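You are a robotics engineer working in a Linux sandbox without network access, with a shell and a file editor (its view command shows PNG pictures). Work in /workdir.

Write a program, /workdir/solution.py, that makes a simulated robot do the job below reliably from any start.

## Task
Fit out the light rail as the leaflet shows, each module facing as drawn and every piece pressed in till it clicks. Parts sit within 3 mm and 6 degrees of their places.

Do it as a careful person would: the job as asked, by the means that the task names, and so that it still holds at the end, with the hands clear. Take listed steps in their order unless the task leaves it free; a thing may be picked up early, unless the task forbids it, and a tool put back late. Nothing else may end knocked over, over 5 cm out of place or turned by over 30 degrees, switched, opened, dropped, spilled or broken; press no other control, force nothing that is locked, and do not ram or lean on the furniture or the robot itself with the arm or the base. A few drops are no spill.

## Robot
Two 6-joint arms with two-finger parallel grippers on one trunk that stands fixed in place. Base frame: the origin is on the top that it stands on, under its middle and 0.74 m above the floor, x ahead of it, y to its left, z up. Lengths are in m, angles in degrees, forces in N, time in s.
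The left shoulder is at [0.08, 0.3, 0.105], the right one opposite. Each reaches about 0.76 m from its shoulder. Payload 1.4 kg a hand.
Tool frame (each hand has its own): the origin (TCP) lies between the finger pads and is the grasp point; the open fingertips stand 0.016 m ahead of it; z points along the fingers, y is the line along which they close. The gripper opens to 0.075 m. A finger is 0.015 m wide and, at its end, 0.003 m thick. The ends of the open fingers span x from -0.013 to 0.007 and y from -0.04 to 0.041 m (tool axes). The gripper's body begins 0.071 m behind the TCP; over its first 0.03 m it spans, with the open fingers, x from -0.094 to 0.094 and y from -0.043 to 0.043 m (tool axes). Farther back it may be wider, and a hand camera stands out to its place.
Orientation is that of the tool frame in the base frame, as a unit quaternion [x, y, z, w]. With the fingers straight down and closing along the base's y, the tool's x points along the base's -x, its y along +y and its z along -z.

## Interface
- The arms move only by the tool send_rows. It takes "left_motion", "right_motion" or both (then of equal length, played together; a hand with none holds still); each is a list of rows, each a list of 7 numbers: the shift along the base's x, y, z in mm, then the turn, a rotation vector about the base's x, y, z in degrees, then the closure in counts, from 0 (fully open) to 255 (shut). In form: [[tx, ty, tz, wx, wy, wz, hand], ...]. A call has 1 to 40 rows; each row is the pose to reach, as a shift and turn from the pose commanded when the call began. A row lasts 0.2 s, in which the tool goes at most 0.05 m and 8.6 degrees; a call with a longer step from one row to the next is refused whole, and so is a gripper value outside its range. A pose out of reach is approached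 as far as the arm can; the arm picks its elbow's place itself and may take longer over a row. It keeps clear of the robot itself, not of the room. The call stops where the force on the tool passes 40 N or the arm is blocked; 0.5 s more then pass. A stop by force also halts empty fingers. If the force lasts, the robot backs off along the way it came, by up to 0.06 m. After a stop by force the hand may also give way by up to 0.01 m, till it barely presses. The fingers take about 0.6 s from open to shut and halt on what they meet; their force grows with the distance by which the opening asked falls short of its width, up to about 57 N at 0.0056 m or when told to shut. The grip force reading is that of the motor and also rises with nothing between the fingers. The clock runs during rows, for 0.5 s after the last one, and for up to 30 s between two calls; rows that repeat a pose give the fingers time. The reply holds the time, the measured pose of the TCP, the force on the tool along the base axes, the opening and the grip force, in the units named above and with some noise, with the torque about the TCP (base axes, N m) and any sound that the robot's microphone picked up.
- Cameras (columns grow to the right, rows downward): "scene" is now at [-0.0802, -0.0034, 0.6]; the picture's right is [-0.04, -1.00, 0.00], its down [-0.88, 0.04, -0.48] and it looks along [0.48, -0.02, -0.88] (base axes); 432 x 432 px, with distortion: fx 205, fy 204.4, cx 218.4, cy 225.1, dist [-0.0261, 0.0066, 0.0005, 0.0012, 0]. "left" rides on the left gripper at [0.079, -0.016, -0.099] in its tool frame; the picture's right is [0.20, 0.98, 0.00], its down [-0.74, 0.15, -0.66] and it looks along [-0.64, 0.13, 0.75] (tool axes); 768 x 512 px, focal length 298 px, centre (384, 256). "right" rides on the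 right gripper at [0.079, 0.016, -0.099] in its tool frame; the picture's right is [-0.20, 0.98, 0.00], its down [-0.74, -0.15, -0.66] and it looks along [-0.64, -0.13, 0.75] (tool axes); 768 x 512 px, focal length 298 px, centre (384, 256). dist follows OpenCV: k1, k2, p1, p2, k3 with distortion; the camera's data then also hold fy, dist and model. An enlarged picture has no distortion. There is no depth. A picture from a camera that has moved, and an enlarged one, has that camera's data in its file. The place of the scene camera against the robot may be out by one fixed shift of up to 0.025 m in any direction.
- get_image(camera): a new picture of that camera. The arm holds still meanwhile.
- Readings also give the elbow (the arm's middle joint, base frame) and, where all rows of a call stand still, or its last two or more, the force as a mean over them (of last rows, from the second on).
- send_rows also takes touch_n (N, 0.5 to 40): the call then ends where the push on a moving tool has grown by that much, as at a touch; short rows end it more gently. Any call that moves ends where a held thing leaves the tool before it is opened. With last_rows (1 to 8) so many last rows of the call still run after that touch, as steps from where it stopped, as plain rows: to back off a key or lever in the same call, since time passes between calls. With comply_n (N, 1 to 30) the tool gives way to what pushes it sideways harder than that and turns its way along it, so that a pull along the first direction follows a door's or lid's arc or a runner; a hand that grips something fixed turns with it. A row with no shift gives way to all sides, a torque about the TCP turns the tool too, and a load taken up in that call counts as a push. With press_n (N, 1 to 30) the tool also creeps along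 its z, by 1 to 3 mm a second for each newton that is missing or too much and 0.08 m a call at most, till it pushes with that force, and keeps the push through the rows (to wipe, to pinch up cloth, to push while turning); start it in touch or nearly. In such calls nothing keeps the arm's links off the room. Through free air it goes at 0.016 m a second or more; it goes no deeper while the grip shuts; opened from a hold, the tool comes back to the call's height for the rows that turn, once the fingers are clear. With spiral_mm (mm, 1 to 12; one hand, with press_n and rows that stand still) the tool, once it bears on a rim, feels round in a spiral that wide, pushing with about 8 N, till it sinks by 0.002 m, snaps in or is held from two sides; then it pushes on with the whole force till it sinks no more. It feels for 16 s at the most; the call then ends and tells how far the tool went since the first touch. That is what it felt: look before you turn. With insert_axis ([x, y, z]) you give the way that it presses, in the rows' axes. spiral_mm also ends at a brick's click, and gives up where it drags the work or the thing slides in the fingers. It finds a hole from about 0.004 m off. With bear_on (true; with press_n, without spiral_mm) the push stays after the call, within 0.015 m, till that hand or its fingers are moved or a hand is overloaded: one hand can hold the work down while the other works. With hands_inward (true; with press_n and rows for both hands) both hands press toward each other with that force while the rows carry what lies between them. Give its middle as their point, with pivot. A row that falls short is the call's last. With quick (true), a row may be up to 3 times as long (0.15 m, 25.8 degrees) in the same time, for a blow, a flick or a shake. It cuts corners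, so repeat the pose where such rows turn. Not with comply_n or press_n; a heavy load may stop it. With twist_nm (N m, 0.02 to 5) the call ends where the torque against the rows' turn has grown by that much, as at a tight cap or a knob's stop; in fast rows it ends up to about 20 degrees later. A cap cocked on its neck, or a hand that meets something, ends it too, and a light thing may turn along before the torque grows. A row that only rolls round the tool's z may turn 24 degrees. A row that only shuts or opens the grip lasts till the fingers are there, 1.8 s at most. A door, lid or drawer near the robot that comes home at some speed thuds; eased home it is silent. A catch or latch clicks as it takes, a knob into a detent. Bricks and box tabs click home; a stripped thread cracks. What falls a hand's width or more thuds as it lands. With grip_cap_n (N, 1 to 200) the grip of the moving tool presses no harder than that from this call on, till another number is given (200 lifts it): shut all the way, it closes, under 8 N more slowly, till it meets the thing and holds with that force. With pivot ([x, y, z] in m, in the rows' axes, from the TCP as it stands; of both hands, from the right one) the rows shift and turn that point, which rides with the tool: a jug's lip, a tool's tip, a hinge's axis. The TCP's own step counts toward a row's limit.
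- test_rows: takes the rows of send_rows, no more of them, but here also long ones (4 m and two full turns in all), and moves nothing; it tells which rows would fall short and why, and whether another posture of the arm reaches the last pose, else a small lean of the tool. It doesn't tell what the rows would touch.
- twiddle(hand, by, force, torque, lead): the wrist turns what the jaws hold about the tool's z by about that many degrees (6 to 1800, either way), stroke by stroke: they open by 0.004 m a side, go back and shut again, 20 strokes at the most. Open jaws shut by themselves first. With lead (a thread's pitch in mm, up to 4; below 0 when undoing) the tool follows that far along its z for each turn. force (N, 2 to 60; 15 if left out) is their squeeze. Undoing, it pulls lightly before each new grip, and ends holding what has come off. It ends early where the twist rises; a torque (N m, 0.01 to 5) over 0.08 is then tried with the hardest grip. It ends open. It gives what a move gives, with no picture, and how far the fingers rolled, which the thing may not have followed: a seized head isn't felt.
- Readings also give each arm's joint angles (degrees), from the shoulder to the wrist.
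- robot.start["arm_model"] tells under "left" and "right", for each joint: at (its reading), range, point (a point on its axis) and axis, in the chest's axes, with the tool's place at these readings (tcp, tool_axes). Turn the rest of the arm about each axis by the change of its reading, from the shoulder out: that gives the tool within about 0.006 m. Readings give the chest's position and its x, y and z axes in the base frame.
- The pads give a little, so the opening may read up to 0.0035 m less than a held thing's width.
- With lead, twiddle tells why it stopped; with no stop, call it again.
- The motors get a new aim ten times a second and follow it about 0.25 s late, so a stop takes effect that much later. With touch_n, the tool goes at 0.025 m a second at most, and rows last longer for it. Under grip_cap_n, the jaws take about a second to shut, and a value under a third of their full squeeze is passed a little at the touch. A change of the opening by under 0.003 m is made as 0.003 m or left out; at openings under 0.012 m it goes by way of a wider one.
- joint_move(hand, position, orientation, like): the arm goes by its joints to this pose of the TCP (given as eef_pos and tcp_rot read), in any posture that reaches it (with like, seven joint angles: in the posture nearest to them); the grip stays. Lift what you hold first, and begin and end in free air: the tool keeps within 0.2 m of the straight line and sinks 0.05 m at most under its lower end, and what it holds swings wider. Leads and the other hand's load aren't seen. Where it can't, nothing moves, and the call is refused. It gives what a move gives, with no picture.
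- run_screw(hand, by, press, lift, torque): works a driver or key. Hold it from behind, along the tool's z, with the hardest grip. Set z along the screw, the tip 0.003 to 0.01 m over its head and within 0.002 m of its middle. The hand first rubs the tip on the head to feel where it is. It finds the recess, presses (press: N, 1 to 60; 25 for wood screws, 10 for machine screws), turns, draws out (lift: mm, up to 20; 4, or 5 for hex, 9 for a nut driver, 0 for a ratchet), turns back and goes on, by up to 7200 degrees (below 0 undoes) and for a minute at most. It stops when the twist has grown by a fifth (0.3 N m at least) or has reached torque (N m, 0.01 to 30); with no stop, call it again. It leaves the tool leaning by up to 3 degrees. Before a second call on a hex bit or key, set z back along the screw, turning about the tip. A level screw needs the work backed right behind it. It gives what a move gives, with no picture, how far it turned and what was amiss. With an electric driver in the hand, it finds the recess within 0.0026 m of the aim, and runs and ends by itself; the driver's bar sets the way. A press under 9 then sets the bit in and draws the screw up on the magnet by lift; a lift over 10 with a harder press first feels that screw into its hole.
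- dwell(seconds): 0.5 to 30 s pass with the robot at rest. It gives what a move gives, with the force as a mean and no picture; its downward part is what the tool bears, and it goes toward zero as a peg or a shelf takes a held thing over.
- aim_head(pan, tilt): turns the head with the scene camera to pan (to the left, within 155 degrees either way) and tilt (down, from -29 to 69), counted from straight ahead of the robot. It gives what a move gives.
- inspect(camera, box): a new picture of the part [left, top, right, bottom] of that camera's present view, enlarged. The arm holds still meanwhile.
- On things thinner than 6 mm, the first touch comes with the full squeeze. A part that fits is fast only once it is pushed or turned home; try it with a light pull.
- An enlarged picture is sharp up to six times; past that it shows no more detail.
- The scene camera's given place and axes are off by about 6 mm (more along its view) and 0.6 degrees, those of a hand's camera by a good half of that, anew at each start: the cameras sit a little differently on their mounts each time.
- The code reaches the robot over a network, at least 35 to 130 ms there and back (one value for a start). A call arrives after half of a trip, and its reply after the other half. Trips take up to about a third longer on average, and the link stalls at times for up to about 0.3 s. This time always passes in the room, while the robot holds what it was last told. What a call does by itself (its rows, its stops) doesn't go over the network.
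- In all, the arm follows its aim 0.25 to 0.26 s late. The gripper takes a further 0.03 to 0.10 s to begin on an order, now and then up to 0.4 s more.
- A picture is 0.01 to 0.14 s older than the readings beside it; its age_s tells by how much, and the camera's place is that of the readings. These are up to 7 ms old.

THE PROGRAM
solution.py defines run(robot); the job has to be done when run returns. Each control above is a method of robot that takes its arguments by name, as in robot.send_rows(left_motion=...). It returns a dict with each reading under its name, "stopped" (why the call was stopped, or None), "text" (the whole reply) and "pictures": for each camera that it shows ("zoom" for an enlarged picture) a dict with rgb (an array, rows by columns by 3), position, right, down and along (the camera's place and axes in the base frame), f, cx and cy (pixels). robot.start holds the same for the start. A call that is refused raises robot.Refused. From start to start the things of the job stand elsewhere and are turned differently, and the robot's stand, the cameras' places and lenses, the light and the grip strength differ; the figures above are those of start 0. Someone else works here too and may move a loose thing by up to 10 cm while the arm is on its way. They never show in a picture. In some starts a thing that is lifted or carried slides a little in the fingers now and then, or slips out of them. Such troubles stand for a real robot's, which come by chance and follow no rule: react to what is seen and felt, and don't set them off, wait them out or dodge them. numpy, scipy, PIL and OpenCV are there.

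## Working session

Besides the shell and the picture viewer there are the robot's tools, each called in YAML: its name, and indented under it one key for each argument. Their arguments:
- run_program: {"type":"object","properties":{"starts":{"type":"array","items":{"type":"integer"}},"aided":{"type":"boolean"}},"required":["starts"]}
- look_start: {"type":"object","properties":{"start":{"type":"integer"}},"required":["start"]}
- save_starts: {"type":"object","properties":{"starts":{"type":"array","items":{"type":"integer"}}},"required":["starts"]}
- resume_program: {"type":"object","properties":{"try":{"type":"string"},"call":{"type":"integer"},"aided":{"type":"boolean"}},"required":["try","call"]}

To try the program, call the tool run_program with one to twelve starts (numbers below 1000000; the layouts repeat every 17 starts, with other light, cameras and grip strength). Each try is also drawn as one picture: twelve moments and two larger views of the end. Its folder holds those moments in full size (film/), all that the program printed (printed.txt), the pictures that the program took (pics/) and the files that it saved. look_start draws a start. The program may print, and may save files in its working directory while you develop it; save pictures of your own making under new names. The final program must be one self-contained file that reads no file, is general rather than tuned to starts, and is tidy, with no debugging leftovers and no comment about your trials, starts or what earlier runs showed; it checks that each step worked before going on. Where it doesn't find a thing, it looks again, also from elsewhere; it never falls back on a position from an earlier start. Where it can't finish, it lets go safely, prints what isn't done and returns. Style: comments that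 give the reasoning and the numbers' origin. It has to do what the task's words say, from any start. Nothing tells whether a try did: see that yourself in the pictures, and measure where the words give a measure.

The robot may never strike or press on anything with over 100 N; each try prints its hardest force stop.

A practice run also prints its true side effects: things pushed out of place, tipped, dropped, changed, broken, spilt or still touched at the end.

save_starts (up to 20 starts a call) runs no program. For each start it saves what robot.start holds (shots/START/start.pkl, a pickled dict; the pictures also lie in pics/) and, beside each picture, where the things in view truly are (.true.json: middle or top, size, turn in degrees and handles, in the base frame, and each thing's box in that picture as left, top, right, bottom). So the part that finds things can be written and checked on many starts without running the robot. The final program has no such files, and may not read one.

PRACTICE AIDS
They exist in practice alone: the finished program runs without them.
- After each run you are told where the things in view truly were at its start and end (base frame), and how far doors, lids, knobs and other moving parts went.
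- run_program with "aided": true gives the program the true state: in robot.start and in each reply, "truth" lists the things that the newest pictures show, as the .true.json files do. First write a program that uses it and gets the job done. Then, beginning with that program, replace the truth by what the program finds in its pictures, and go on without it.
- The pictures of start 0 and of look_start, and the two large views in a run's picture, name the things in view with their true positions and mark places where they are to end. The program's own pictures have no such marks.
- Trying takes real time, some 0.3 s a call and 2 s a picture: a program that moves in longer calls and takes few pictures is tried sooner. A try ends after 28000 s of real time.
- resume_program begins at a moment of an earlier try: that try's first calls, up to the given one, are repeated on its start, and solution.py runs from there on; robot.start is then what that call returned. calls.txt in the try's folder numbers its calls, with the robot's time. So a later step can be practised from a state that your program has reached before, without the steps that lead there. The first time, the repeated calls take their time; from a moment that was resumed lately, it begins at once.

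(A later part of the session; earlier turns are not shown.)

```bash
cd /workdir; ls; wc src/*.py; cat src/a_geom.py src/b_things.py
```

```text
bak
base.py
bodyfit.py
bodyfit2.py
bodyfit3.py
bodyfit4.py
build.sh
ck.py
collect.py
colours.py
cview.py
dev.py
drift.py
ed.py
exp.py
exp_body.py
exp_common.py
exp_head.py
fitmodel.py
fv.py
kin.py
kin0.py
lay.pkl
miss.py
montage.py
partfit.pkl
partfit.py
pics
railfit.pkl
railfit.py
ribt.py
ribv.py
rp.py
runs
sagdump.py
shots
solution.py
src
start0
stats.py
t.py
tipfit.py
tips.py
tplan.py
tq.py
truths.pkl
tt.py
v
vis0.py
vis1.py
   151    785   5216 src/a_geom.py
   295   2009  14425 src/b_things.py
   267   1889  14168 src/c_vision.py
   129    766   6002 src/d_estimate.py
   236   1439  12252 src/e_arm.py
    39    217   2080 src/f_head.py
   154   1103   8678 src/g_find.py
    77    557   4350 src/h_room.py
   200   1404  11038 src/i_plan.py
   340   2012  18045 src/k_world.py
   193    929   9122 src/l_job.py
  2081  13110 105376 total
import contextlib
import copy
import itertools

import cv2
import numpy as np
from scipy.linalg import block_diag
from scipy.spatial.transform import Rotation

# ------------------------------------------------------------------ poses
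# A pose is a 4 x 4 matrix. Most helpers also take stacks of them.

X, Y, Z = np.eye(3)
CORNERS = np.array([(x, y, z) for x in (-1, 1) for y in (-1, 1) for z in (-1, 1)])


def turn(axis, degrees):
    """Rotation matrices about the axis with this index."""
    a = np.radians(degrees)
    R = np.zeros(np.shape(a) + (3, 3))
    i, j = (axis + 1) % 3, (axis + 2) % 3
    R[..., axis, axis] = 1
    R[..., i, i] = R[..., j, j] = np.cos(a)
    R[..., j, i] = np.sin(a)
    R[..., i, j] = -np.sin(a)
    return R


def pose(R=np.eye(3), t=(0, 0, 0)):
    T = np.zeros(np.broadcast_shapes(np.shape(R)[:-2], np.shape(t)[:-1]) + (4, 4))
    T[..., :3, :3], T[..., :3, 3], T[..., 3, 3] = R, t, 1
    return T


def shift(x=0.0, y=0.0, z=0.0):
    return pose(t=(x, y, z))


def flat(x, y, yaw):
    """A pose on the bench top."""
    return pose(turn(2, yaw), np.stack(np.broadcast_arrays(x, y, 0.0), -1))


def inv(T):
    Rt = np.swapaxes(T[..., :3, :3], -1, -2)
    return pose(Rt, -(Rt @ T[..., :3, 3:])[..., 0])


def apply(T, P):
    """Points P carried by the pose T, or by each pose of a stack."""
    t = T[..., None, :3, 3] if T.ndim > 2 else T[:3, 3]
    return np.asarray(P) @ np.swapaxes(T[..., :3, :3], -1, -2) + t


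def nudge(x):
    """The pose for six numbers: a shift (m) and a rotation vector (rad)."""
    x = np.asarray(x, float)
    return pose(Rotation.from_rotvec(x[..., 3:]).as_matrix(), x[..., :3])


def gap(A, B):
    """The six numbers that lead from pose A to pose B, in A's axes."""
    T = inv(A) @ B
    return np.concatenate([T[..., :3, 3], Rotation.from_matrix(T[..., :3, :3]).as_rotvec()], -1)


def spread(mm, degrees):
    """Standard deviations for such six numbers."""
    return np.r_[np.broadcast_to(mm, 3) / 1000, np.radians(np.broadcast_to(degrees, 3))]


def variance(mm, degrees):
    return np.diag(spread(mm, degrees) ** 2)


def heading(v):
    return np.degrees(np.arctan2(v[..., 1], v[..., 0]))


def norm(v):
    return np.linalg.norm(v, axis=-1)


def unit(v):
    return v / (norm(v)[..., None] + 1e-12)


def ramp(x, zero, one):
    return np.clip((x - zero) / (one - zero), 0, 1)


def line(a, b, n):
    """The middles of n equal pieces of the line from a to b."""
    t = (np.arange(n)[:, None] + 0.5) / n
    return np.array(a) * (1 - t) + np.array(b) * t


# ------------------------------------------------------------------ the arm
# Lengths and limits are those of robot.start["arm_model"], written out so that the inverse has a
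# closed form. Joints, the same for both arms: swing, shoulder, elbow, wrist pitch, wrist side, roll.

SIDE = {"left": 1, "right": -1}
SHOULDER = np.array([0.02, 0, 0.105])
UPPER_ARM = 0.264
FOREARM = np.array([0.245, 0, 0.06])
WRIST_LINK = 0.074
WRIST_TO_TCP = np.array([0.044, 0, 0.1663])
# A degree inside the stops. The elbow is straight at 14, near which the robot loses its way.
LOWEST = np.array([-147, -87, 21, -87, -87, -117.0])
HIGHEST = np.array([147, 117, 174, 87, 87, 117.0])
DOWN = np.diag([-1.0, 1, -1])
FEET = {side: shift(0.06, 0.3 * sign) for side, sign in SIDE.items()}       # under the swing axes


def arm_frames(foot, q):
    """Poses of the upper arm, the forearm, the wrist link, the wrist and the tool."""
    q = np.asarray(q, float)
    upper = foot @ pose(turn(2, q[..., 0])) @ pose(turn(1, q[..., 1]), SHOULDER)
    fore = upper @ pose(turn(1, q[..., 2] - 90), UPPER_ARM * Z)
    link = fore @ pose(turn(1, q[..., 3] - 90), FOREARM)
    wrist = link @ pose(turn(0, q[..., 4]), -WRIST_LINK * Z)
    tool = wrist @ pose(turn(2, q[..., 5]) @ DOWN) @ pose(t=WRIST_TO_TCP)
    return upper, fore, link, wrist, tool


def forward(foot, q):
    return arm_frames(foot, q)[-1]


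def inverse(foot, T, least_elbow=None):
    """Joint angles, elbow up, for tool poses; not a number where a pose is too far. Given a least
    angle for the elbow, the arm instead points there and falls short."""
    T = inv(foot) @ T
    w = T[..., :3, 3] - T[..., :3, :3] @ WRIST_TO_TCP
    swing = heading(w)
    R = turn(2, -swing) @ T[..., :3, :3]
    aside = np.degrees(np.arcsin(np.clip(R[..., 1, 2], -1, 1)))
    pitch = np.degrees(np.arctan2(-R[..., 0, 2], -R[..., 2, 2]))
    roll = heading((turn(0, -aside) @ turn(1, -pitch) @ R @ DOWN)[..., 0])
    out = norm(w[..., :2]) - SHOULDER[0] + WRIST_LINK * np.sin(np.radians(pitch))
    up = w[..., 2] - SHOULDER[2] + WRIST_LINK * np.cos(np.radians(pitch))
    a, b = UPPER_ARM, norm(FOREARM)
    cosine = (out ** 2 + up ** 2 - a * a - b * b) / (2 * a * b)
    bend, straight = np.arccos(np.clip(cosine, -1, 1)), np.arctan2(FOREARM[2], FOREARM[0])
    if least_elbow is None:
        bend = np.where(cosine < 1, bend, np.nan)
    else:
        bend = np.maximum(bend, np.radians(least_elbow) - straight)
    shoulder = np.degrees(np.arctan2(out, up) - np.arctan2(b * np.sin(bend), a + b * np.cos(bend)))
    elbow = np.degrees(bend + straight)
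    return np.stack([swing, shoulder, elbow, pitch + 180 - shoulder - elbow, aside, roll], -1)
# ------------------------------------------------------------------ the things
# Sizes are measured in close-up pictures, with a module's 58 x 40 mm as the scale.
# A part's frame is at the middle of its body: x along the rail, toward a module's button or the
# feed's lamps, and z up as it sits in the rail. The rail's frame is on the bench under its middle,
# x from the feed's end to the other end; the yellow arrow is then on the wall at -y.

MODULE = np.array([0.029, 0.020, 0.013])          # half sizes
CAP = np.array([0.011, 0.020, 0.0155])
ROUNDING = 0.0018
BUTTON_X, BUTTON_HEIGHT = 0.0145, 0.005
PITCH = 0.062                                     # 58 mm, 1 mm of play and a divider of 3 mm
DIVIDERS = np.r_[-0.212, PITCH * np.arange(-3, 4), 0.212]
RAIL_END, WALL_IN, WALL_OUT = 0.2135, 0.0205, 0.0232
FLOOR, COPPER_TOP, DIVIDER_TOP, WALL_TOP = 0.007, 0.0074, 0.0126, 0.016
SCREWS = [np.array([x, y, 0.006]) for x in (-0.124, 0.124) for y in (-0.033, 0.033)]
LABEL = np.array([[-0.181, -WALL_OUT, 0.002], [-0.153, -WALL_OUT, 0.0125]])
# The leaflet's frame is under the middle of its stand; the board faces -y and leans back.
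BOARD_FOOT, BOARD_TOP, BOARD_HALF = np.array([0, -0.0965, 0]), np.array([0, 0.045, 0.265]), 0.21

# What the leaflet shows, in the order of its steps: name, colour, slot counted from the arrow's
# end. The feed's socket and every display are toward that end; the caps' ribs are up.
BUILD = [("feed module", "grey", 1), ("green module", "green", 2), ("red module", "red", 3),
         ("white module", "white", 4), ("yellow module", "yellow", 5),
         ("purple module", "purple", 6), ("first end cap", "dark", 0),
         ("second end cap", "dark", 7)]


class Edges:
    """Points on the edges that a thing shows: where, the way along the edge, the way out of the
    colour that it bounds, how deep that colour is, and whether the edge is part of the outline."""

    def __init__(self):
        self.rows = []

    def add(self, points, along, out, colour, depth, outline=False, weight=1.0):
        self.rows += [(p, along, out, colour, depth, outline, weight) for p in points]

    def box(self, half, eye, colour):
        """The outline of a rounded box: the rays from the eye graze the rounding of some edges."""
        core = half - ROUNDING
        for k, along in enumerate(np.eye(3)):
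            across = np.eye(3)[[k - 1, k - 2]]
            for signs in ((1, 1), (1, -1), (-1, 1), (-1, -1)):
                middle = core * (signs @ across)
                out = unit(np.cross(along, middle - eye))
                out *= np.sign(out @ middle)
                if np.all(across @ out * signs >= 0):
                    ends = middle + np.outer([-1, 1], along) * (core[k] - 0.001)
                    self.add(line(*ends, round(core[k] / 0.0015)) + ROUNDING * out,
                             along, out, colour, 0.003, outline=True)

    def rectangle(self, x0, x1, y, z, outward, colour, depth):
        for x, s in ((x0, -1), (x1, 1)):
            self.add(line((x, 0.001 - y, z), (x, y - 0.001, z), 8), Y, X * s * outward, colour, depth)
            self.add(line((x0 + 0.001, s * y, z), (x1 - 0.001, s * y, z), 9), X, Y * s * outward,
                     colour, depth)

    def arc(self, centre, radius, towards, half_angle, outward, colour, depth, n=14):
        for out in turn(2, towards + np.linspace(-half_angle, half_angle, n))[:, :, 0]:
            self.add([centre + radius * out], np.array([-out[1], out[0], 0]), out * outward,
                     colour, depth)

    def include(self, other, T, weight):
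        R = T[:3, :3]
        self.rows += [(R @ p + T[:3, 3], R @ along, R @ out, colour, depth, False, w * weight)
                      for p, along, out, colour, depth, _, w in other.rows]

    def table(self):
        names = ("at", "along", "out", "colour", "depth", "outline", "weight")
        return {name: np.array(column) for name, column in zip(names, zip(*self.rows))}


class Part:
    def __init__(self, name, colour, slot):
        self.name, self.colour, self.slot = name, colour, slot
        self.is_cap = colour == "dark"
        self.half = CAP if self.is_cap else MODULE
        self.spot = None          # where it lies on the bench, while it does and is found
        self.last_seen = 0.3 * X  # where to begin a search for it
        self.sought = False       # whether there has been a search since it was last seen
        self.top_known = False    # whether the face that belongs up has been told from its opposite
        self.failures = []        # side and tool pose of each try to take, lay or seat it that has failed
        self.in_rail = None       # pose in the rail's frame, once it is there

    def seat(self):
        return shift(DIVIDERS[self.slot:self.slot + 2].mean(), 0, FLOOR + self.half[2])

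    def edges(self, eye):
        e, top = Edges(), self.half[2]
        # A cap shines when seen at a slant. Only near the white rail need it be told by its darkness.
        loose = self.in_rail is None and not isinstance(self.spot, Hold)
        e.box(self.half, eye, "drab" if self.is_cap and loose else self.colour)
        if self.is_cap or eye[2] - top < 0.2 * norm(eye):
            return e
        if self.colour == "grey":
            e.rectangle(-0.025, 0.025, 0.015, top, -1, "light", 0.002)       # the dark label
            e.rectangle(-0.021, -0.0028, 0.0085, top, 1, "white", 0.001)     # the socket's frame
        else:
            face = "light" if self.colour == "red" else self.colour          # the digits are red too
            e.rectangle(-0.0254, -0.0015, 0.009, top, -1, face, 0.002)       # the display
            near = heading(eye - BUTTON_X * X)
            e.arc(np.array([BUTTON_X, 0, top]), 0.0117, near, 80, -1, face, 0.0012)
            if self.colour != "white":
                e.arc(np.array([BUTTON_X, 0, top + BUTTON_HEIGHT]), 0.01, near + 180, 95, 1,
                      "white", 0.003)
        return e

    def screens(self, T):
        """Boxes with which a thing hides some of its own edges."""
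        return []

    def boxes(self, T):
        """The space that it fills, as pairs of a pose and half sizes."""
        if self.colour in ("dark", "grey"):
            return [(T, self.half)]
        button = T @ shift(BUTTON_X, 0, self.half[2] + BUTTON_HEIGHT / 2)
        return [(T, self.half), (button, np.array([0.0105, 0.0105, BUTTON_HEIGHT / 2]))]

    def balls(self, T):
        """Its corners, edges and faces as balls."""
        grid = np.mgrid[-1:2, -1:2, -1:2].reshape(3, -1).T
        return balls(apply(T, (self.half - 0.004) * grid), 0.005)

    def lowest(self, R):
        """How far it reaches below its middle when turned by R."""
        return np.abs(R[..., 2, :]) @ (self.half - ROUNDING) + ROUNDING

    def faces(self):
        """The ways in which it can lie, as far as its shape tells them apart; the usual one first."""
        return [ON_END[0], UPRIGHT, ON_SIDE[0]] if self.is_cap else [UPRIGHT, *ON_SIDE, *ON_END, OVERTURNED]

    def resting(self, face, x, y, yaw):
        """Poses on the bench; face turns the part so that the wanted side is up."""
        return flat(x, y, yaw) @ pose(face, self.lowest(face) * Z)

    def laid_flat(self, T):
        """The resting pose that is nearest to this one."""
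        face = max((UPRIGHT, *ON_END, *ON_SIDE, OVERTURNED), key=lambda face: face[2] @ T[2, :3])
        R = T[:3, :3] @ face.T
        return self.resting(face, *T[:2, 3], heading(R[:, 0] + np.cross(R[:, 1], Z)))


UPRIGHT = np.eye(3)
ON_END = [turn(1, -90), turn(1, 90)]
ON_SIDE = [turn(0, 90), turn(0, -90)]
OVERTURNED = turn(0, 180)


class Rail:
    name, colour = "rail", None

    def __init__(self, parts):
        self.parts, self.spot = parts, None

    def fitted(self):
        return [p for p in self.parts if p.in_rail is not None]

    def edges(self, eye):
        e, taken = Edges(), [p.slot for p in self.fitted()]
        for slot in range(8):
            if slot in taken:
                continue
            a, b = DIVIDERS[slot:slot + 2]
            # The floor mirrors a divider, so its foot is a less sure edge than its top.
            for x, s in ((a + 0.0015, 1), (b - 0.0015, -1)):
                z, weight = (COPPER_TOP, 0.6) if s * (eye[0] - x) > 0 else (DIVIDER_TOP, 1.0)
                e.add(line((x, -0.017, z), (x, 0.017, z), 12), Y, X * s, "dark", 0.0015,
                      weight=weight)
            if 0 < slot < 7:
                for y, s in ((-0.009, -1), (-0.004, 1), (0.004, -1), (0.009, 1)):
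                    e.add(line((a + 0.007, y, COPPER_TOP), (b - 0.007, y, COPPER_TOP), 6), X, Y * s,
                          "copper", 0.002)
        for s in (-1, 1):
            e.add(line((-0.21, s * WALL_OUT, WALL_TOP), (0.21, s * WALL_OUT, WALL_TOP), 60), X,
                  Y * s, "white", 0.0012, outline=True)
            for y in (-0.0218, 0.0218):
                e.add([(s * RAIL_END, y, WALL_TOP)], Y, X * s, "white", 0.003, outline=True)
        for screw in SCREWS:
            e.arc(screw, 0.0034, 0, 162, 1, "white", 0.0017, n=10)
        for p in self.fitted():
            e.include(p.edges(apply(inv(p.in_rail), eye)), p.in_rail, 0.5)
        return e

    def screens(self, T):
        half = np.array([RAIL_END, (WALL_OUT - WALL_IN) / 2, WALL_TOP / 2])
        walls = [(T @ shift(0, s * (WALL_IN + half[1]), half[2]), half) for s in (-1, 1)]
        return walls + [(T @ p.in_rail, p.half - 0.0008) for p in self.fitted()]

    def boxes(self, T):
        body = (T @ shift(z=WALL_TOP / 2), np.array([RAIL_END, WALL_OUT, WALL_TOP / 2]))
        feet = [(T @ shift(x, 0, 0.003), np.array([0.01, 0.043, 0.003])) for x in (-0.124, 0.124)]
        return [body] + feet


class Leaflet:
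    name, colour = "leaflet", None
    up = BOARD_TOP - BOARD_FOOT
    board = pose(turn(0, -heading(up[[2, 1]])), (BOARD_FOOT + BOARD_TOP) / 2)

    def __init__(self):
        self.spot = None

    def edges(self, eye):
        e = Edges()
        for s, middle in ((-1, BOARD_FOOT), (1, BOARD_TOP)):
            across = s * BOARD_HALF * X
            e.add(line(middle - across, middle + across, 40), X, s * unit(self.up), "pale", 0.005)
            e.add(line(BOARD_FOOT + across, BOARD_TOP + across, 30), unit(self.up), s * X, "pale", 0.005)
            e.add(line(BOARD_FOOT + across, across - BOARD_FOOT, 20), Y, s * X, "pale", 0.005)
        e.add(line(-BOARD_HALF * X, BOARD_HALF * X, 40) - BOARD_FOOT, X, Y, "pale", 0.005)
        return e

    def screens(self, T):
        return self.boxes(T)[:1]

    def boxes(self, T):
        """The board, and the stand behind it as steps under the board."""
        boxes = [(T @ self.board, np.array([BOARD_HALF, 0.004, norm(self.up) / 2]))]
        for share in (0.05, 0.45, 0.85):
            _, front, top = BOARD_FOOT + share * self.up
            half = np.array([BOARD_HALF, (-BOARD_FOOT[1] - front) / 2, top / 2])
            boxes.append((T @ shift(0, front + half[1], half[2]), half))
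        return boxes


# ------------------------------------------------------------------ the robot's own shape
# Taken from pictures of the hand and the trunk. A finger is a wedge; each of its sections gives
# z, the least and the greatest x, and the thickness, in the tool's frame.

TIP = 0.016
FINGER = np.array([[TIP, -0.006, 0.006, 0.003], [0.0, -0.017, 0.007, 0.006],
                   [-0.025, -0.042, 0.008, 0.013], [-0.049, -0.088, 0.009, 0.026],
                   [-0.062, -0.094, 0.009, 0.030]])
PALM = np.array([[x, y, z] for x in (-0.094, 0.009) for y in (-0.047, 0.047)
                 for z in (-0.062, -0.085)])
FULL_OPENING = 0.075


class Fingers:
    """The outline of the fingers' ends as the hand's camera has it, fitted to many pictures."""
    name, colour = "fingers", None

    def __init__(self, opening):
        self.opening = opening

    def edges(self, eye):
        e = Edges()
        for ends, out, n in (([(5.9, 3.2, 14), (6.9, 6.7, -10)], Y, 12),       # the back
                             ([(5.9, 0.5, 16.2), (5.9, 2, 16.2)], Z, 2),       # the tip
                             ([(4.4, 0, 16), (-5, 0, 16)], Z, 6),              # the pad's end
                             ([(-8.7, 0, 12), (-21.9, 0, -4)], -X, 8)):        # its slanted side
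            for mirror in ([1, 1, 1], [1, -1, 1]):
                a, b = (np.array(ends) / 1000 + self.opening / 2 * Y) * mirror
                e.add(line(a, b, n), unit(b - a), out * mirror, "dark", 0.0012)
        return e

    def screens(self, T):
        return []


def balls(points, radius):
    return np.c_[points, np.full(len(points), radius)]


def placed(T, some):
    radii = np.broadcast_to(some[:, 3:], T.shape[:-2] + (len(some), 1))
    return np.concatenate([apply(T, some[:, :3]), radii], -1)


def hand_balls(side, opening):
    """The hand as balls (x, y, z, radius) in the tool's frame: fingers first, then its bulk."""
    fingers = []
    for z in (0.0145, 0.009, 0.002, -0.008, -0.02, -0.035, -0.056):
        low, high, thick = (np.interp(-z, -FINGER[:, 0], FINGER[:, k]) for k in (1, 2, 3))
        radius = min(thick / 2, 0.008)
        for x in np.linspace(low + radius, high - radius, 3):
            fingers += [(x, s * (opening / 2 + thick - radius), z, radius) for s in (-1, 1)]
    y = -0.018 * SIDE[side]
    bulk = [balls([(x, y, -0.076) for x in (-0.082, -0.044, -0.006) for y in (-0.034, 0, 0.034)],
                  0.015),
            balls(line((-0.044, 0, -0.085), (-0.044, 0, -0.19), 3), 0.034),
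            balls(line((-0.015, 0, -0.115), (0.08, y, -0.11), 4), 0.009),
            balls([(0.088, y, -0.11)], 0.019)]
    return np.array(fingers), np.vstack(bulk)


LINK_BALLS = [balls(line((0, 0, 0.02), (0, 0, 0.24), 10), 0.029 + 0.011 * np.linspace(-1, 1, 10) ** 2),
              np.vstack([balls([(0, 0, 0), (0.02, 0, 0.05)], 0.055),
                         balls(line((0.04, 0, 0.06), (0.27, 0, 0.06), 5), 0.043)]),
              balls([(0.04, 0, -0.03), (0.045, 0, -0.074), (0.075, 0, -0.074)], 0.037)]
TRUNK_BALLS = np.vstack([balls([(0, 0, 0.012)], 0.058), balls([(0, 0, 0.07)], 0.045),
                         balls(line((0, 0, 0.09), (-0.16, 0, 0.56), 16), 0.026)])
FOOT_BALLS = balls(line((0, 0, 0), (0.015, 0, 0.13), 3), 0.052)
FOOT_PLATE = np.array([0.04, 0.102, 0.008])
FOOT_GUARD = np.array([0.033, 0.11, 0.064])       # the robot itself keeps its hand out of this box
```

```bash
cd /workdir; cat src/c_vision.py src/d_estimate.py
```

```text
# ------------------------------------------------------------------ seeing
# Colours are told by ratios, which brightness and a mild colour cast leave alone. Each map goes
# from 0 to 1. Upright faces mirror the blue bench, so the neutral colours allow some blue; glare
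# pales the others, so they go by hue.

def blueness(r, b):
    return (b - r) / (b + r + 20)


COLOURS = {
    "bench": lambda r, g, b: (ramp(blueness(r, b), 0.25, 0.42) * ramp(g / (r + 5), 1.0, 1.3)
                              * ramp(b / (g + 5), 0.95, 1.15)),
    "copper": lambda r, g, b: (ramp(blueness(r, b), -0.18, -0.35) * ramp(g / (r + 5), 0.3, 0.42)
                               * ramp(g / (r + 5), 0.87, 0.77)),
    "white": lambda r, g, b: (ramp(np.minimum(r, b), 60, 140) * ramp(g / (r + 5), 0.75, 0.85)
                              * ramp(blueness(r, b), 0.35, 0.2)),
    "warm": lambda r, g, b: ramp(blueness(r, b), 0.05, -0.15),
    "dark": lambda r, g, b: ramp(np.maximum(r, g), 115, 80) * ramp(abs(blueness(r, b)), 0.42, 0.25),
    "drab": lambda r, g, b: ramp(np.maximum(r, g), 200, 160) * ramp(abs(blueness(r, b)), 0.42, 0.25),
    "grey": lambda r, g, b: ramp(abs(blueness(r, b)), 0.35, 0.2) * ramp(g, 30, 60) * ramp(g, 225, 185),
    "red": lambda r, g, b: (ramp((r - np.maximum(g, b)) / (r + 30), 0.14, 0.28)
                            * ramp((g - b) / (abs(r - b) + 5), 0.34, 0.26)),
    "green": lambda r, g, b: ramp((g - np.maximum(r, b)) / (g + 30), 0.045, 0.15),
    "yellow": lambda r, g, b: ramp(blueness(r, b), -0.2, -0.38) * ramp(g / (r + 5), 0.62, 0.72),
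    "purple": lambda r, g, b: (ramp((r - g) / (r + 30), 0.0, 0.1)
                               * ramp((b - g) / (b + 30), 0.04, 0.17)),
    "pale": lambda r, g, b: np.minimum(r, b) / 200,
    "light": lambda r, g, b: np.minimum(np.maximum(r, g) / 150, 1),
}


def sample(image, uv, outside=np.nan):
    """The image at the pixels uv. OpenCV wants them as a table with short rows."""
    n = uv.size // 2
    table = np.zeros((n // 256 + 1, 256, 2), np.float32)
    table.reshape(-1, 2)[:n] = uv.reshape(-1, 2)
    out = cv2.remap(image, table, None, cv2.INTER_LINEAR, borderMode=cv2.BORDER_CONSTANT,
                    borderValue=(outside,) * 3)
    return out.reshape(-1, *image.shape[2:])[:n].reshape(uv.shape[:-1] + image.shape[2:])


class Picture:
    """An undistorted picture, the pose T of its camera, where the robot hides the view and where
    the rail is."""

    def __init__(self, data):
        self.rgb = data["rgb"].astype(np.float32)
        self.f, self.centre = data["f"], np.array([data["cx"], data["cy"]]) - 0.5
        axes = Rotation.from_matrix(np.c_[data["right"], data["down"], data["along"]])
        self.T = pose(axes.as_matrix(), data["position"])
        self.hidden, self.rail = np.zeros((2, *self.rgb.shape[:2]), np.float32)
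        self.maps = {}

    @property
    def eye(self):
        return self.T[:3, 3]

    def pixels(self, P):
        C = (P - self.eye) @ self.T[:3, :3]
        return np.clip(self.centre + self.f * C[..., :2] / np.maximum(C[..., 2:], 1e-3), -9e3, 9e3)

    def hide_hull(self, P, margin):
        hull = cv2.convexHull(self.pixels(P).astype(np.int32))
        cv2.fillConvexPoly(self.hidden, hull, 1)
        cv2.polylines(self.hidden, [hull], True, 1, max(1, round(2 * margin * self.f)))

    def fill_box(self, mask, T, half):
        """Marks the pixels of a box, or of as much of it as lies in front of the camera."""
        P = apply(T, half * np.mgrid[-1:1:5j, -1:1:5j, -1:1:5j].reshape(3, -1).T)
        P = P[unit(P - self.eye) @ self.T[:3, 2] > 0.15]
        if len(P):
            cv2.fillConvexPoly(mask, cv2.convexHull(self.pixels(P).astype(np.int32)), 1)

    def hide_balls(self, some, margin):
        for ball in some:
            way = ball[:3] - self.eye
            if unit(way) @ self.T[:3, 2] > 0.45:
                a = unit(np.cross(way, self.T[:3, 0]))
                rim = turn(2, np.arange(0, 360, 30))[:, :2, 0] @ [a, np.cross(unit(way), a)]
                self.hide_hull(ball[:3] + rim * (ball[3] + margin), 0)

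    def hide_hand(self, tool, opening):
        for s in (-1, 1):
            rings = [[(x, s * (opening / 2 + y), z) for x in (low, high) for y in (0, thick)]
                     for z, low, high, thick in FINGER]
            for a, b in zip(rings, rings[1:]):
                self.hide_hull(apply(tool, a + b), 0.01)
        self.hide_hull(apply(tool, PALM), 0.015)

    def map(self, colour, blur=0):
        """How much each pixel is of this colour; not a number where the robot hides it."""
        if (colour, blur) not in self.maps:
            m = COLOURS[colour](*cv2.split(cv2.GaussianBlur(self.rgb, (0, 0), 0.7)))
            m = cv2.GaussianBlur(m, (0, 0), blur) if blur else m
            self.maps[colour, blur] = np.where(self.hidden > 0, np.nan, m).astype(np.float32)
        return self.maps[colour, blur]

    def read(self, colour, P, blur=0):
        return sample(self.map(colour, blur), self.pixels(P))


def behind(P, eye, boxes):
    """Which of the points P some box hides from the eye. A box doesn't hide its own surface."""
    hit = np.zeros(len(P), bool)
    for T, half in boxes:
        start, way = apply(inv(T), eye), (P - eye) @ T[:3, :3] + 1e-12
        a, b = (-half - start) / way, (half - start) / way
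        enter, leave = np.minimum(a, b).max(1), np.maximum(a, b).min(1)
        hit |= ((leave - enter) * norm(way) > 0.0015) & (enter < 1 - 0.002 / norm(way)) & (leave > 0)
    return hit


def visible_edges(thing, T, picture, blockers):
    edges = thing.edges(apply(inv(T), picture.eye)).table()
    P = apply(T, edges["at"])
    keep = ~behind(P, picture.eye, blockers + thing.screens(T))
    if thing.colour in ("white", "grey"):           # such an outline is lost against the white rail
        keep &= ~edges["outline"] | (sample(picture.rail, picture.pixels(P), 0) == 0)
    return {name: column[keep] for name, column in edges.items()}


def likeness(picture, edges, poses, blur=0, on_bench=True):
    """For each pose, the sum over the edges of how well their two sides match, and how many of the
    edges are in view. A loose thing's outline should have the bench outside it."""
    total, count = np.zeros(len(poses)), np.zeros(len(poses))
    for colour in set(edges["colour"]):
        for outline in (False, True):
            k = (edges["colour"] == colour) & (edges["outline"] == outline)
            if k.any():
                at, out, depth = edges["at"][k], edges["out"][k], edges["depth"][k, None]
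                inner = picture.read(colour, apply(poses, at - out * depth), blur)
                beyond = apply(poses, at + out * np.maximum(depth, 0.0025 * outline))
                if outline and on_bench:
                    match = inner * picture.read("bench", beyond, blur)
                else:
                    match = inner - picture.read(colour, beyond, blur)
                total += np.nansum(match, 1)
                count += np.isfinite(match).sum(1)
    return total, count


def evolve(score, T, cover, basin):
    """The best pose near T, given its covariance. A match shows only within its basin, so poses are
    first strewn densely enough to hit it, and the best of them bred. Then a cloud narrows in."""
    draw, firmness = np.random.default_rng(0), np.linalg.inv(cover)

    def ranked(x, progress):
        return x[np.argsort((x @ firmness * x).sum(1) - score(T @ nudge(x), progress))]

    def cloud(cover, n):
        return draw.normal(size=(n, 6)) @ np.linalg.cholesky(cover).T

    mean, narrow = np.zeros(6), np.linalg.inv(firmness + np.linalg.inv(basin))
    cells = np.sqrt(np.linalg.det(cover) / np.linalg.det(narrow))
    if cells > 8:
        x = cloud(cover, int(np.clip(30 * cells, 400, 8000)))
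        for width in (0.8, 0.6, 0.4):
            x = np.repeat(ranked(x, 0)[:40], 12, 0) + width * cloud(narrow, 480)
        mean = ranked(x, 0)[0]
    for progress in (0, 0.2, 0.4, 0.6, 0.8):
        best = ranked(np.vstack([mean, mean + cloud(narrow, 200)]), progress)[:20]
        mean, narrow = best.mean(0), 1.2 * np.cov(best.T) + 0.1 * narrow
    return T @ nudge(mean)


def search(picture, thing, T, cover, blockers, frame=None, on_bench=True):
    """Coarse fit by colours. The covariance is that of the given frame, else of T."""
    frame = T if frame is None else frame
    edges, rest = visible_edges(thing, T, picture, blockers), inv(frame) @ T
    if not len(edges["at"]):
        return T
    size = np.median(norm(apply(rest, edges["at"])))
    widest = min(cover[:3, :3].max() ** 0.5 / 2, 0.002) * picture.f / norm(frame[:3, 3] - picture.eye)

    def score(frames, progress):
        blur = round(widest * (1 - progress) ** 2)
        return np.concatenate([likeness(picture, edges, some @ rest, blur, on_bench)[0]
                               for some in np.array_split(frames, 1 + len(frames) // 1000)])

    return evolve(score, frame, cover, variance(3, np.degrees(0.003 / size))) @ rest


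def find_edges(picture, edges, T, reach):
    """Looks across each expected edge, up to reach pixels, for the sharpest step out of its colour.
    Gives the steps' pixels, the directions looked along, which were in view and which found."""
    P = apply(T, edges["at"])
    uv = picture.pixels(P)
    along, out = (picture.pixels(P + 1e-4 * edges[k] @ T[:3, :3].T) - uv for k in ("along", "out"))
    across = unit(along[:, ::-1] * [1, -1])
    across *= np.sign((across * out).sum(1))[:, None]
    offsets = np.arange(-reach - 2, reach + 2.1, 0.5)
    strip = uv[:, None] + across[:, None] * offsets[:, None]
    colour = np.zeros(strip.shape[:2])
    for name in set(edges["colour"]):
        k = edges["colour"] == name
        colour[k] = sample(picture.map(name), strip[k])
    rgb = sample(picture.rgb, strip, 0)
    step = norm(rgb[:, :-4] - rgb[:, 4:])
    before, here, after = step[:, 1:-3], step[:, 2:-2], step[:, 3:-1]
    leaves = np.clip(np.nan_to_num(colour[:, :-8] - colour[:, 8:]), 0, 0.6)
    gain = here * leaves * (here >= before) * (here >= after)
    k = np.arange(len(P)), gain.argmax(1)
    peak = 0.25 * (before[k] - after[k]) / (before[k] - 2 * here[k] + after[k] - 1e-6)
    in_view = np.isfinite(colour).all(1) & ((P - picture.eye) @ picture.T[:3, 2] > 0.03)
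    found = in_view & (gain[k] > 2.5)
    # No edge can show where a thing has its own colour behind it, as a cap has in the rail's floor.
    in_view &= found | ~((colour.min(1) > 0.5) & edges["outline"] & (sample(picture.rail, uv, 0) > 0))
    return uv + across * (offsets[k[1] + 4] + peak * found)[:, None], across, in_view, found


class Fit:
    """A thing's pose T, fitted to its edges in some pictures, starting from a pose with this
    covariance in the given frame. share is the part of the edges in view that agree with the result,
    count their number, and cover the covariance that remains."""

    def __init__(self, pictures, thing, T, cover, blockers, frame=None, reaches=(6, 4, 2.5, 1.5)):
        frame = T if frame is None else frame
        rest, x = inv(frame) @ T, np.zeros(6)
        for reach in reaches:
            now = frame @ nudge(x) @ rest
            views = []
            for picture in pictures:
                # An enlarged picture is searched over more of its pixels, though a smaller angle.
                wide = reach * np.sqrt(max(picture.f / pictures[0].f, 1))
                edges = visible_edges(thing, now, picture, blockers)
                uv, across, in_view, found = find_edges(picture, edges, now, wide)
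                views.append((picture, apply(rest, edges["at"][found]), uv[found], across[found],
                              edges["weight"][found], wide, in_view.sum()))
            for _ in range(4):
                F = frame @ nudge(x)
                # The first pose holds the fit back only till the edges have been picked out.
                H = np.linalg.inv(cover) / (9 if reach == reaches[-1] else 1)
                g, self.count = -H @ x, 0
                for picture, at, uv, across, weight, wide, _ in views:
                    P = apply(F, at)
                    miss = ((uv - picture.pixels(P)) * across).sum(1)
                    C = apply(inv(picture.T), P)
                    pull = np.c_[across, -(across * C[:, :2]).sum(1) / C[:, 2]] * picture.f / C[:, 2:]
                    pull = pull @ picture.T[:3, :3].T @ F[:3, :3]
                    J = np.c_[pull, np.cross(at, pull)]
                    w = weight ** 2 / (1 + (3 * miss / wide) ** 2)
                    H, g = H + J.T @ (J * w[:, None]), g + J.T @ (w * miss)
                    self.count += int((abs(miss) < 0.6 * wide).sum())
                x = x + np.linalg.solve(H, g)
        self.T = frame @ nudge(x) @ rest
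        self.misses = sum(view[-1] for view in views) - self.count
        self.share = self.count / max(self.count + self.misses, 1)
        self.cover = np.linalg.inv(H)



def ribbed(picture, T, blockers):
    """Whether a cap at T has its ribs on the face that is its top there; None if that doesn't show.
    The three ribs are 5 mm apart, and their flanks show as thin lines when seen from the side."""
    P = apply(T, np.stack(np.broadcast_arrays(np.arange(-90, 91)[:, None] * 1e-4,
                                              np.linspace(-0.011, 0.011, 88), CAP[2]), -1))
    x, _, z = unit(apply(inv(T), picture.eye) - CAP * Z)
    probes = P[::30, ::29].reshape(-1, 3)
    if abs(x) < 0.2 or z < 0.35 or behind(probes, picture.eye, blockers).any() or np.isnan(picture.read("drab", probes)).any():
        return None
    strips = sample(picture.rgb, picture.pixels(P)).reshape(len(P), 4, -1).mean(-1)
    lines = abs(cv2.GaussianBlur(strips, (1, 0), 0, sigmaY=1.5) - cv2.GaussianBlur(strips, (1, 0), 0, sigmaY=8))
    peaks = cv2.dilate(lines, np.ones((7, 1))).mean(1)
    faintest = np.min([peaks[k:k + 41] for k in (20, 70, 120)], 0).max()
    trace(1, "ribs", round(faintest, 2), round(np.median(lines), 2), round(x, 1), round(z, 1), round(norm(T[:3, 3] - picture.eye), 2))
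    # Grain alone gives lines of up to 2.5 times the median; ribs give over 10 times.
    return faintest > 5 * np.median(lines)
# ------------------------------------------------------------------ what is where
# The joint readings are off by degrees and the cameras by millimetres. One Kalman filter holds
# these errors together with the places of the things; every sighting of a thing that lies flat on
# the bench improves both.

class Estimate:
    def __init__(self):
        self.x, self.cover = np.zeros(0), np.zeros((0, 0))

    def add(self, sigma):
        """Takes in new unknowns, first guessed to be zero, and gives their indices."""
        self.x = np.r_[self.x, np.zeros(len(sigma))]
        self.cover = block_diag(self.cover, np.diag(np.square(sigma)))
        return np.arange(len(self.x) - len(sigma), len(self.x))

    def loosen(self, index, sigma):
        """Allows that these unknowns have changed by so much."""
        self.cover = self.cover.copy()
        self.cover[index, index] += np.square(sigma)

    @staticmethod
    def slope(model, index, x):
        """The pose that the model gives for x, and how it changes with x."""
        T, J = model(x), np.zeros((6, len(x)))
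        J[:, index] = gap(T, np.array([model(x + 1e-5 * e) for e in np.eye(len(x))[index]])).T / 1e-5
        return T, J

    def doubt(self, model, index):
        J = self.slope(model, index, self.x)[1]
        return J @ self.cover @ J.T

    def update(self, model, index, seen, cover):
        """Takes in a measured pose, unless it is over seven standard deviations off."""
        x = self.x
        for _ in range(3):
            T, J = self.slope(model, index, x)
            miss = gap(T, seen) + J @ (x - self.x)
            S = J @ self.cover @ J.T + cover
            gain = self.cover @ J.T @ np.linalg.inv(S)
            x = self.x + gain @ miss
        if miss @ np.linalg.solve(S, miss) > 7 ** 2:
            return False
        self.x, self.cover = x, self.cover - gain @ S @ gain.T
        return True


class Spot:
    """Where a thing lies: a first pose, and unknown corrections to it along the base's axes.
    Height and tilt are unknown only for a thing that isn't flat on the bench."""

    def __init__(self, estimate, T, mm=50, degrees=15, level=True):
        self.estimate, self.first, self.level = estimate, T, level
        self.free = [0, 1, 5] if level else list(range(6))
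        self.index = estimate.add(spread(mm, degrees)[self.free])

    def model(self, x):
        change = np.zeros(6)
        change[self.free] = x[self.index]
        return pose(nudge(change)[:3, :3] @ self.first[:3, :3], self.first[:3, 3] + change[:3])

    @property
    def T(self):
        return self.model(self.estimate.x)

    def shifts(self):
        """How much a loose thing may have been nudged, by degrees of surprise."""
        return [(self.index, spread(mm, degrees)[self.free]) for mm, degrees in ((0.1, 0.1), (6, 8))]


class Hold:
    """Where a part is in a hand. The flat pads centre and square it; between them it may lie
    anyhow, and slide."""

    def __init__(self, arm, in_tool):
        self.arm, self.estimate = arm, arm.estimate
        across = np.argmax(abs(in_tool[1, :3]))
        way = in_tool[:3, across] * np.sign(in_tool[1, across])
        square = nudge(np.r_[0, 0, 0, np.cross(way, Y)])[:3, :3]
        self.middle, self.turned = in_tool[:3, 3] * [1, 0, 1], square @ in_tool[:3, :3]
        self.own = self.estimate.add(spread([1.2, 0.25, 1.2], [0.4, 1.5, 0.4]))
        self.index = np.r_[self.own, arm.errors]

    def in_tool(self, x=None):
        x = self.estimate.x if x is None else x
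        return pose(t=self.middle) @ nudge(x[self.own]) @ pose(self.turned)

    def model(self, x):
        return self.arm.model()(x) @ self.in_tool(x)

    @property
    def T(self):
        return self.model(self.estimate.x)

    def shifts(self):
        return [(self.own, spread([mm, 0.02, mm], [0.1, degrees, 0.1]))
                for mm, degrees in ((0.15, 0.3), (3, 6), (7, 20))]


def sight(estimate, picture, thing, blockers, changes, frame=np.eye(4), guess=None, cover=None):
    """Fits a thing near where it is expected, and tells the filter. While the fit is poor, it allows
    for ever greater changes, given as unknowns and their spread. The frame, given in the thing's own,
    is about the middle of what is seen of it. Tells whether the thing was there."""
    def model(x):
        return inv(picture.model(x)) @ thing.spot.model(x) @ frame

    picture.T, T = picture.model(estimate.x), thing.spot.T if guess is None else guess
    least = 12 if isinstance(thing.spot, Hold) else 18 if thing.colour == "dark" else 30       # edge points
    if likeness(picture, visible_edges(thing, T, picture, blockers), T[None])[1][0] < least:
        return False
    index = np.unique(np.r_[picture.index, thing.spot.index])
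    best, needed = None, 0.6
    for change in changes:
        trial = copy.copy(estimate)
        trial.loosen(*change)
        doubt = 2 * trial.doubt(model, index) + variance(0.7, 0.3) if cover is None else cover
        # Edges alone find a thing that is within a few pixels; colours have to bring it that near.
        near = change is changes[0] and np.diag(doubt)[:3].max() < 0.0016 ** 2
        found = T if near else search(picture, thing, T, doubt, blockers, T @ frame, isinstance(thing.spot, Spot))
        fit = Fit([picture], thing, found, np.diag(np.diag(doubt)), blockers, found @ frame)
        if fit.share > needed and fit.count >= least and trial.update(
                model, index, inv(picture.T) @ fit.T @ frame, fit.cover + variance(0.1, 0.05)):
            best, needed = trial, fit.share + 0.05 + 3 / fit.count
        trace(2 if fit.share > 0.8 and best is trial else 1, "sight", thing.name, best is trial, round(fit.share, 2), fit.count, "moved", gap(thing.spot.T @ frame, fit.T @ frame), "sig", np.sqrt(np.diag(doubt)))
        if needed > 0.88:
            break
    if best:
        estimate.x, estimate.cover = best.x, best.cover
        picture.T = picture.model(estimate.x)
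    return best is not None
```

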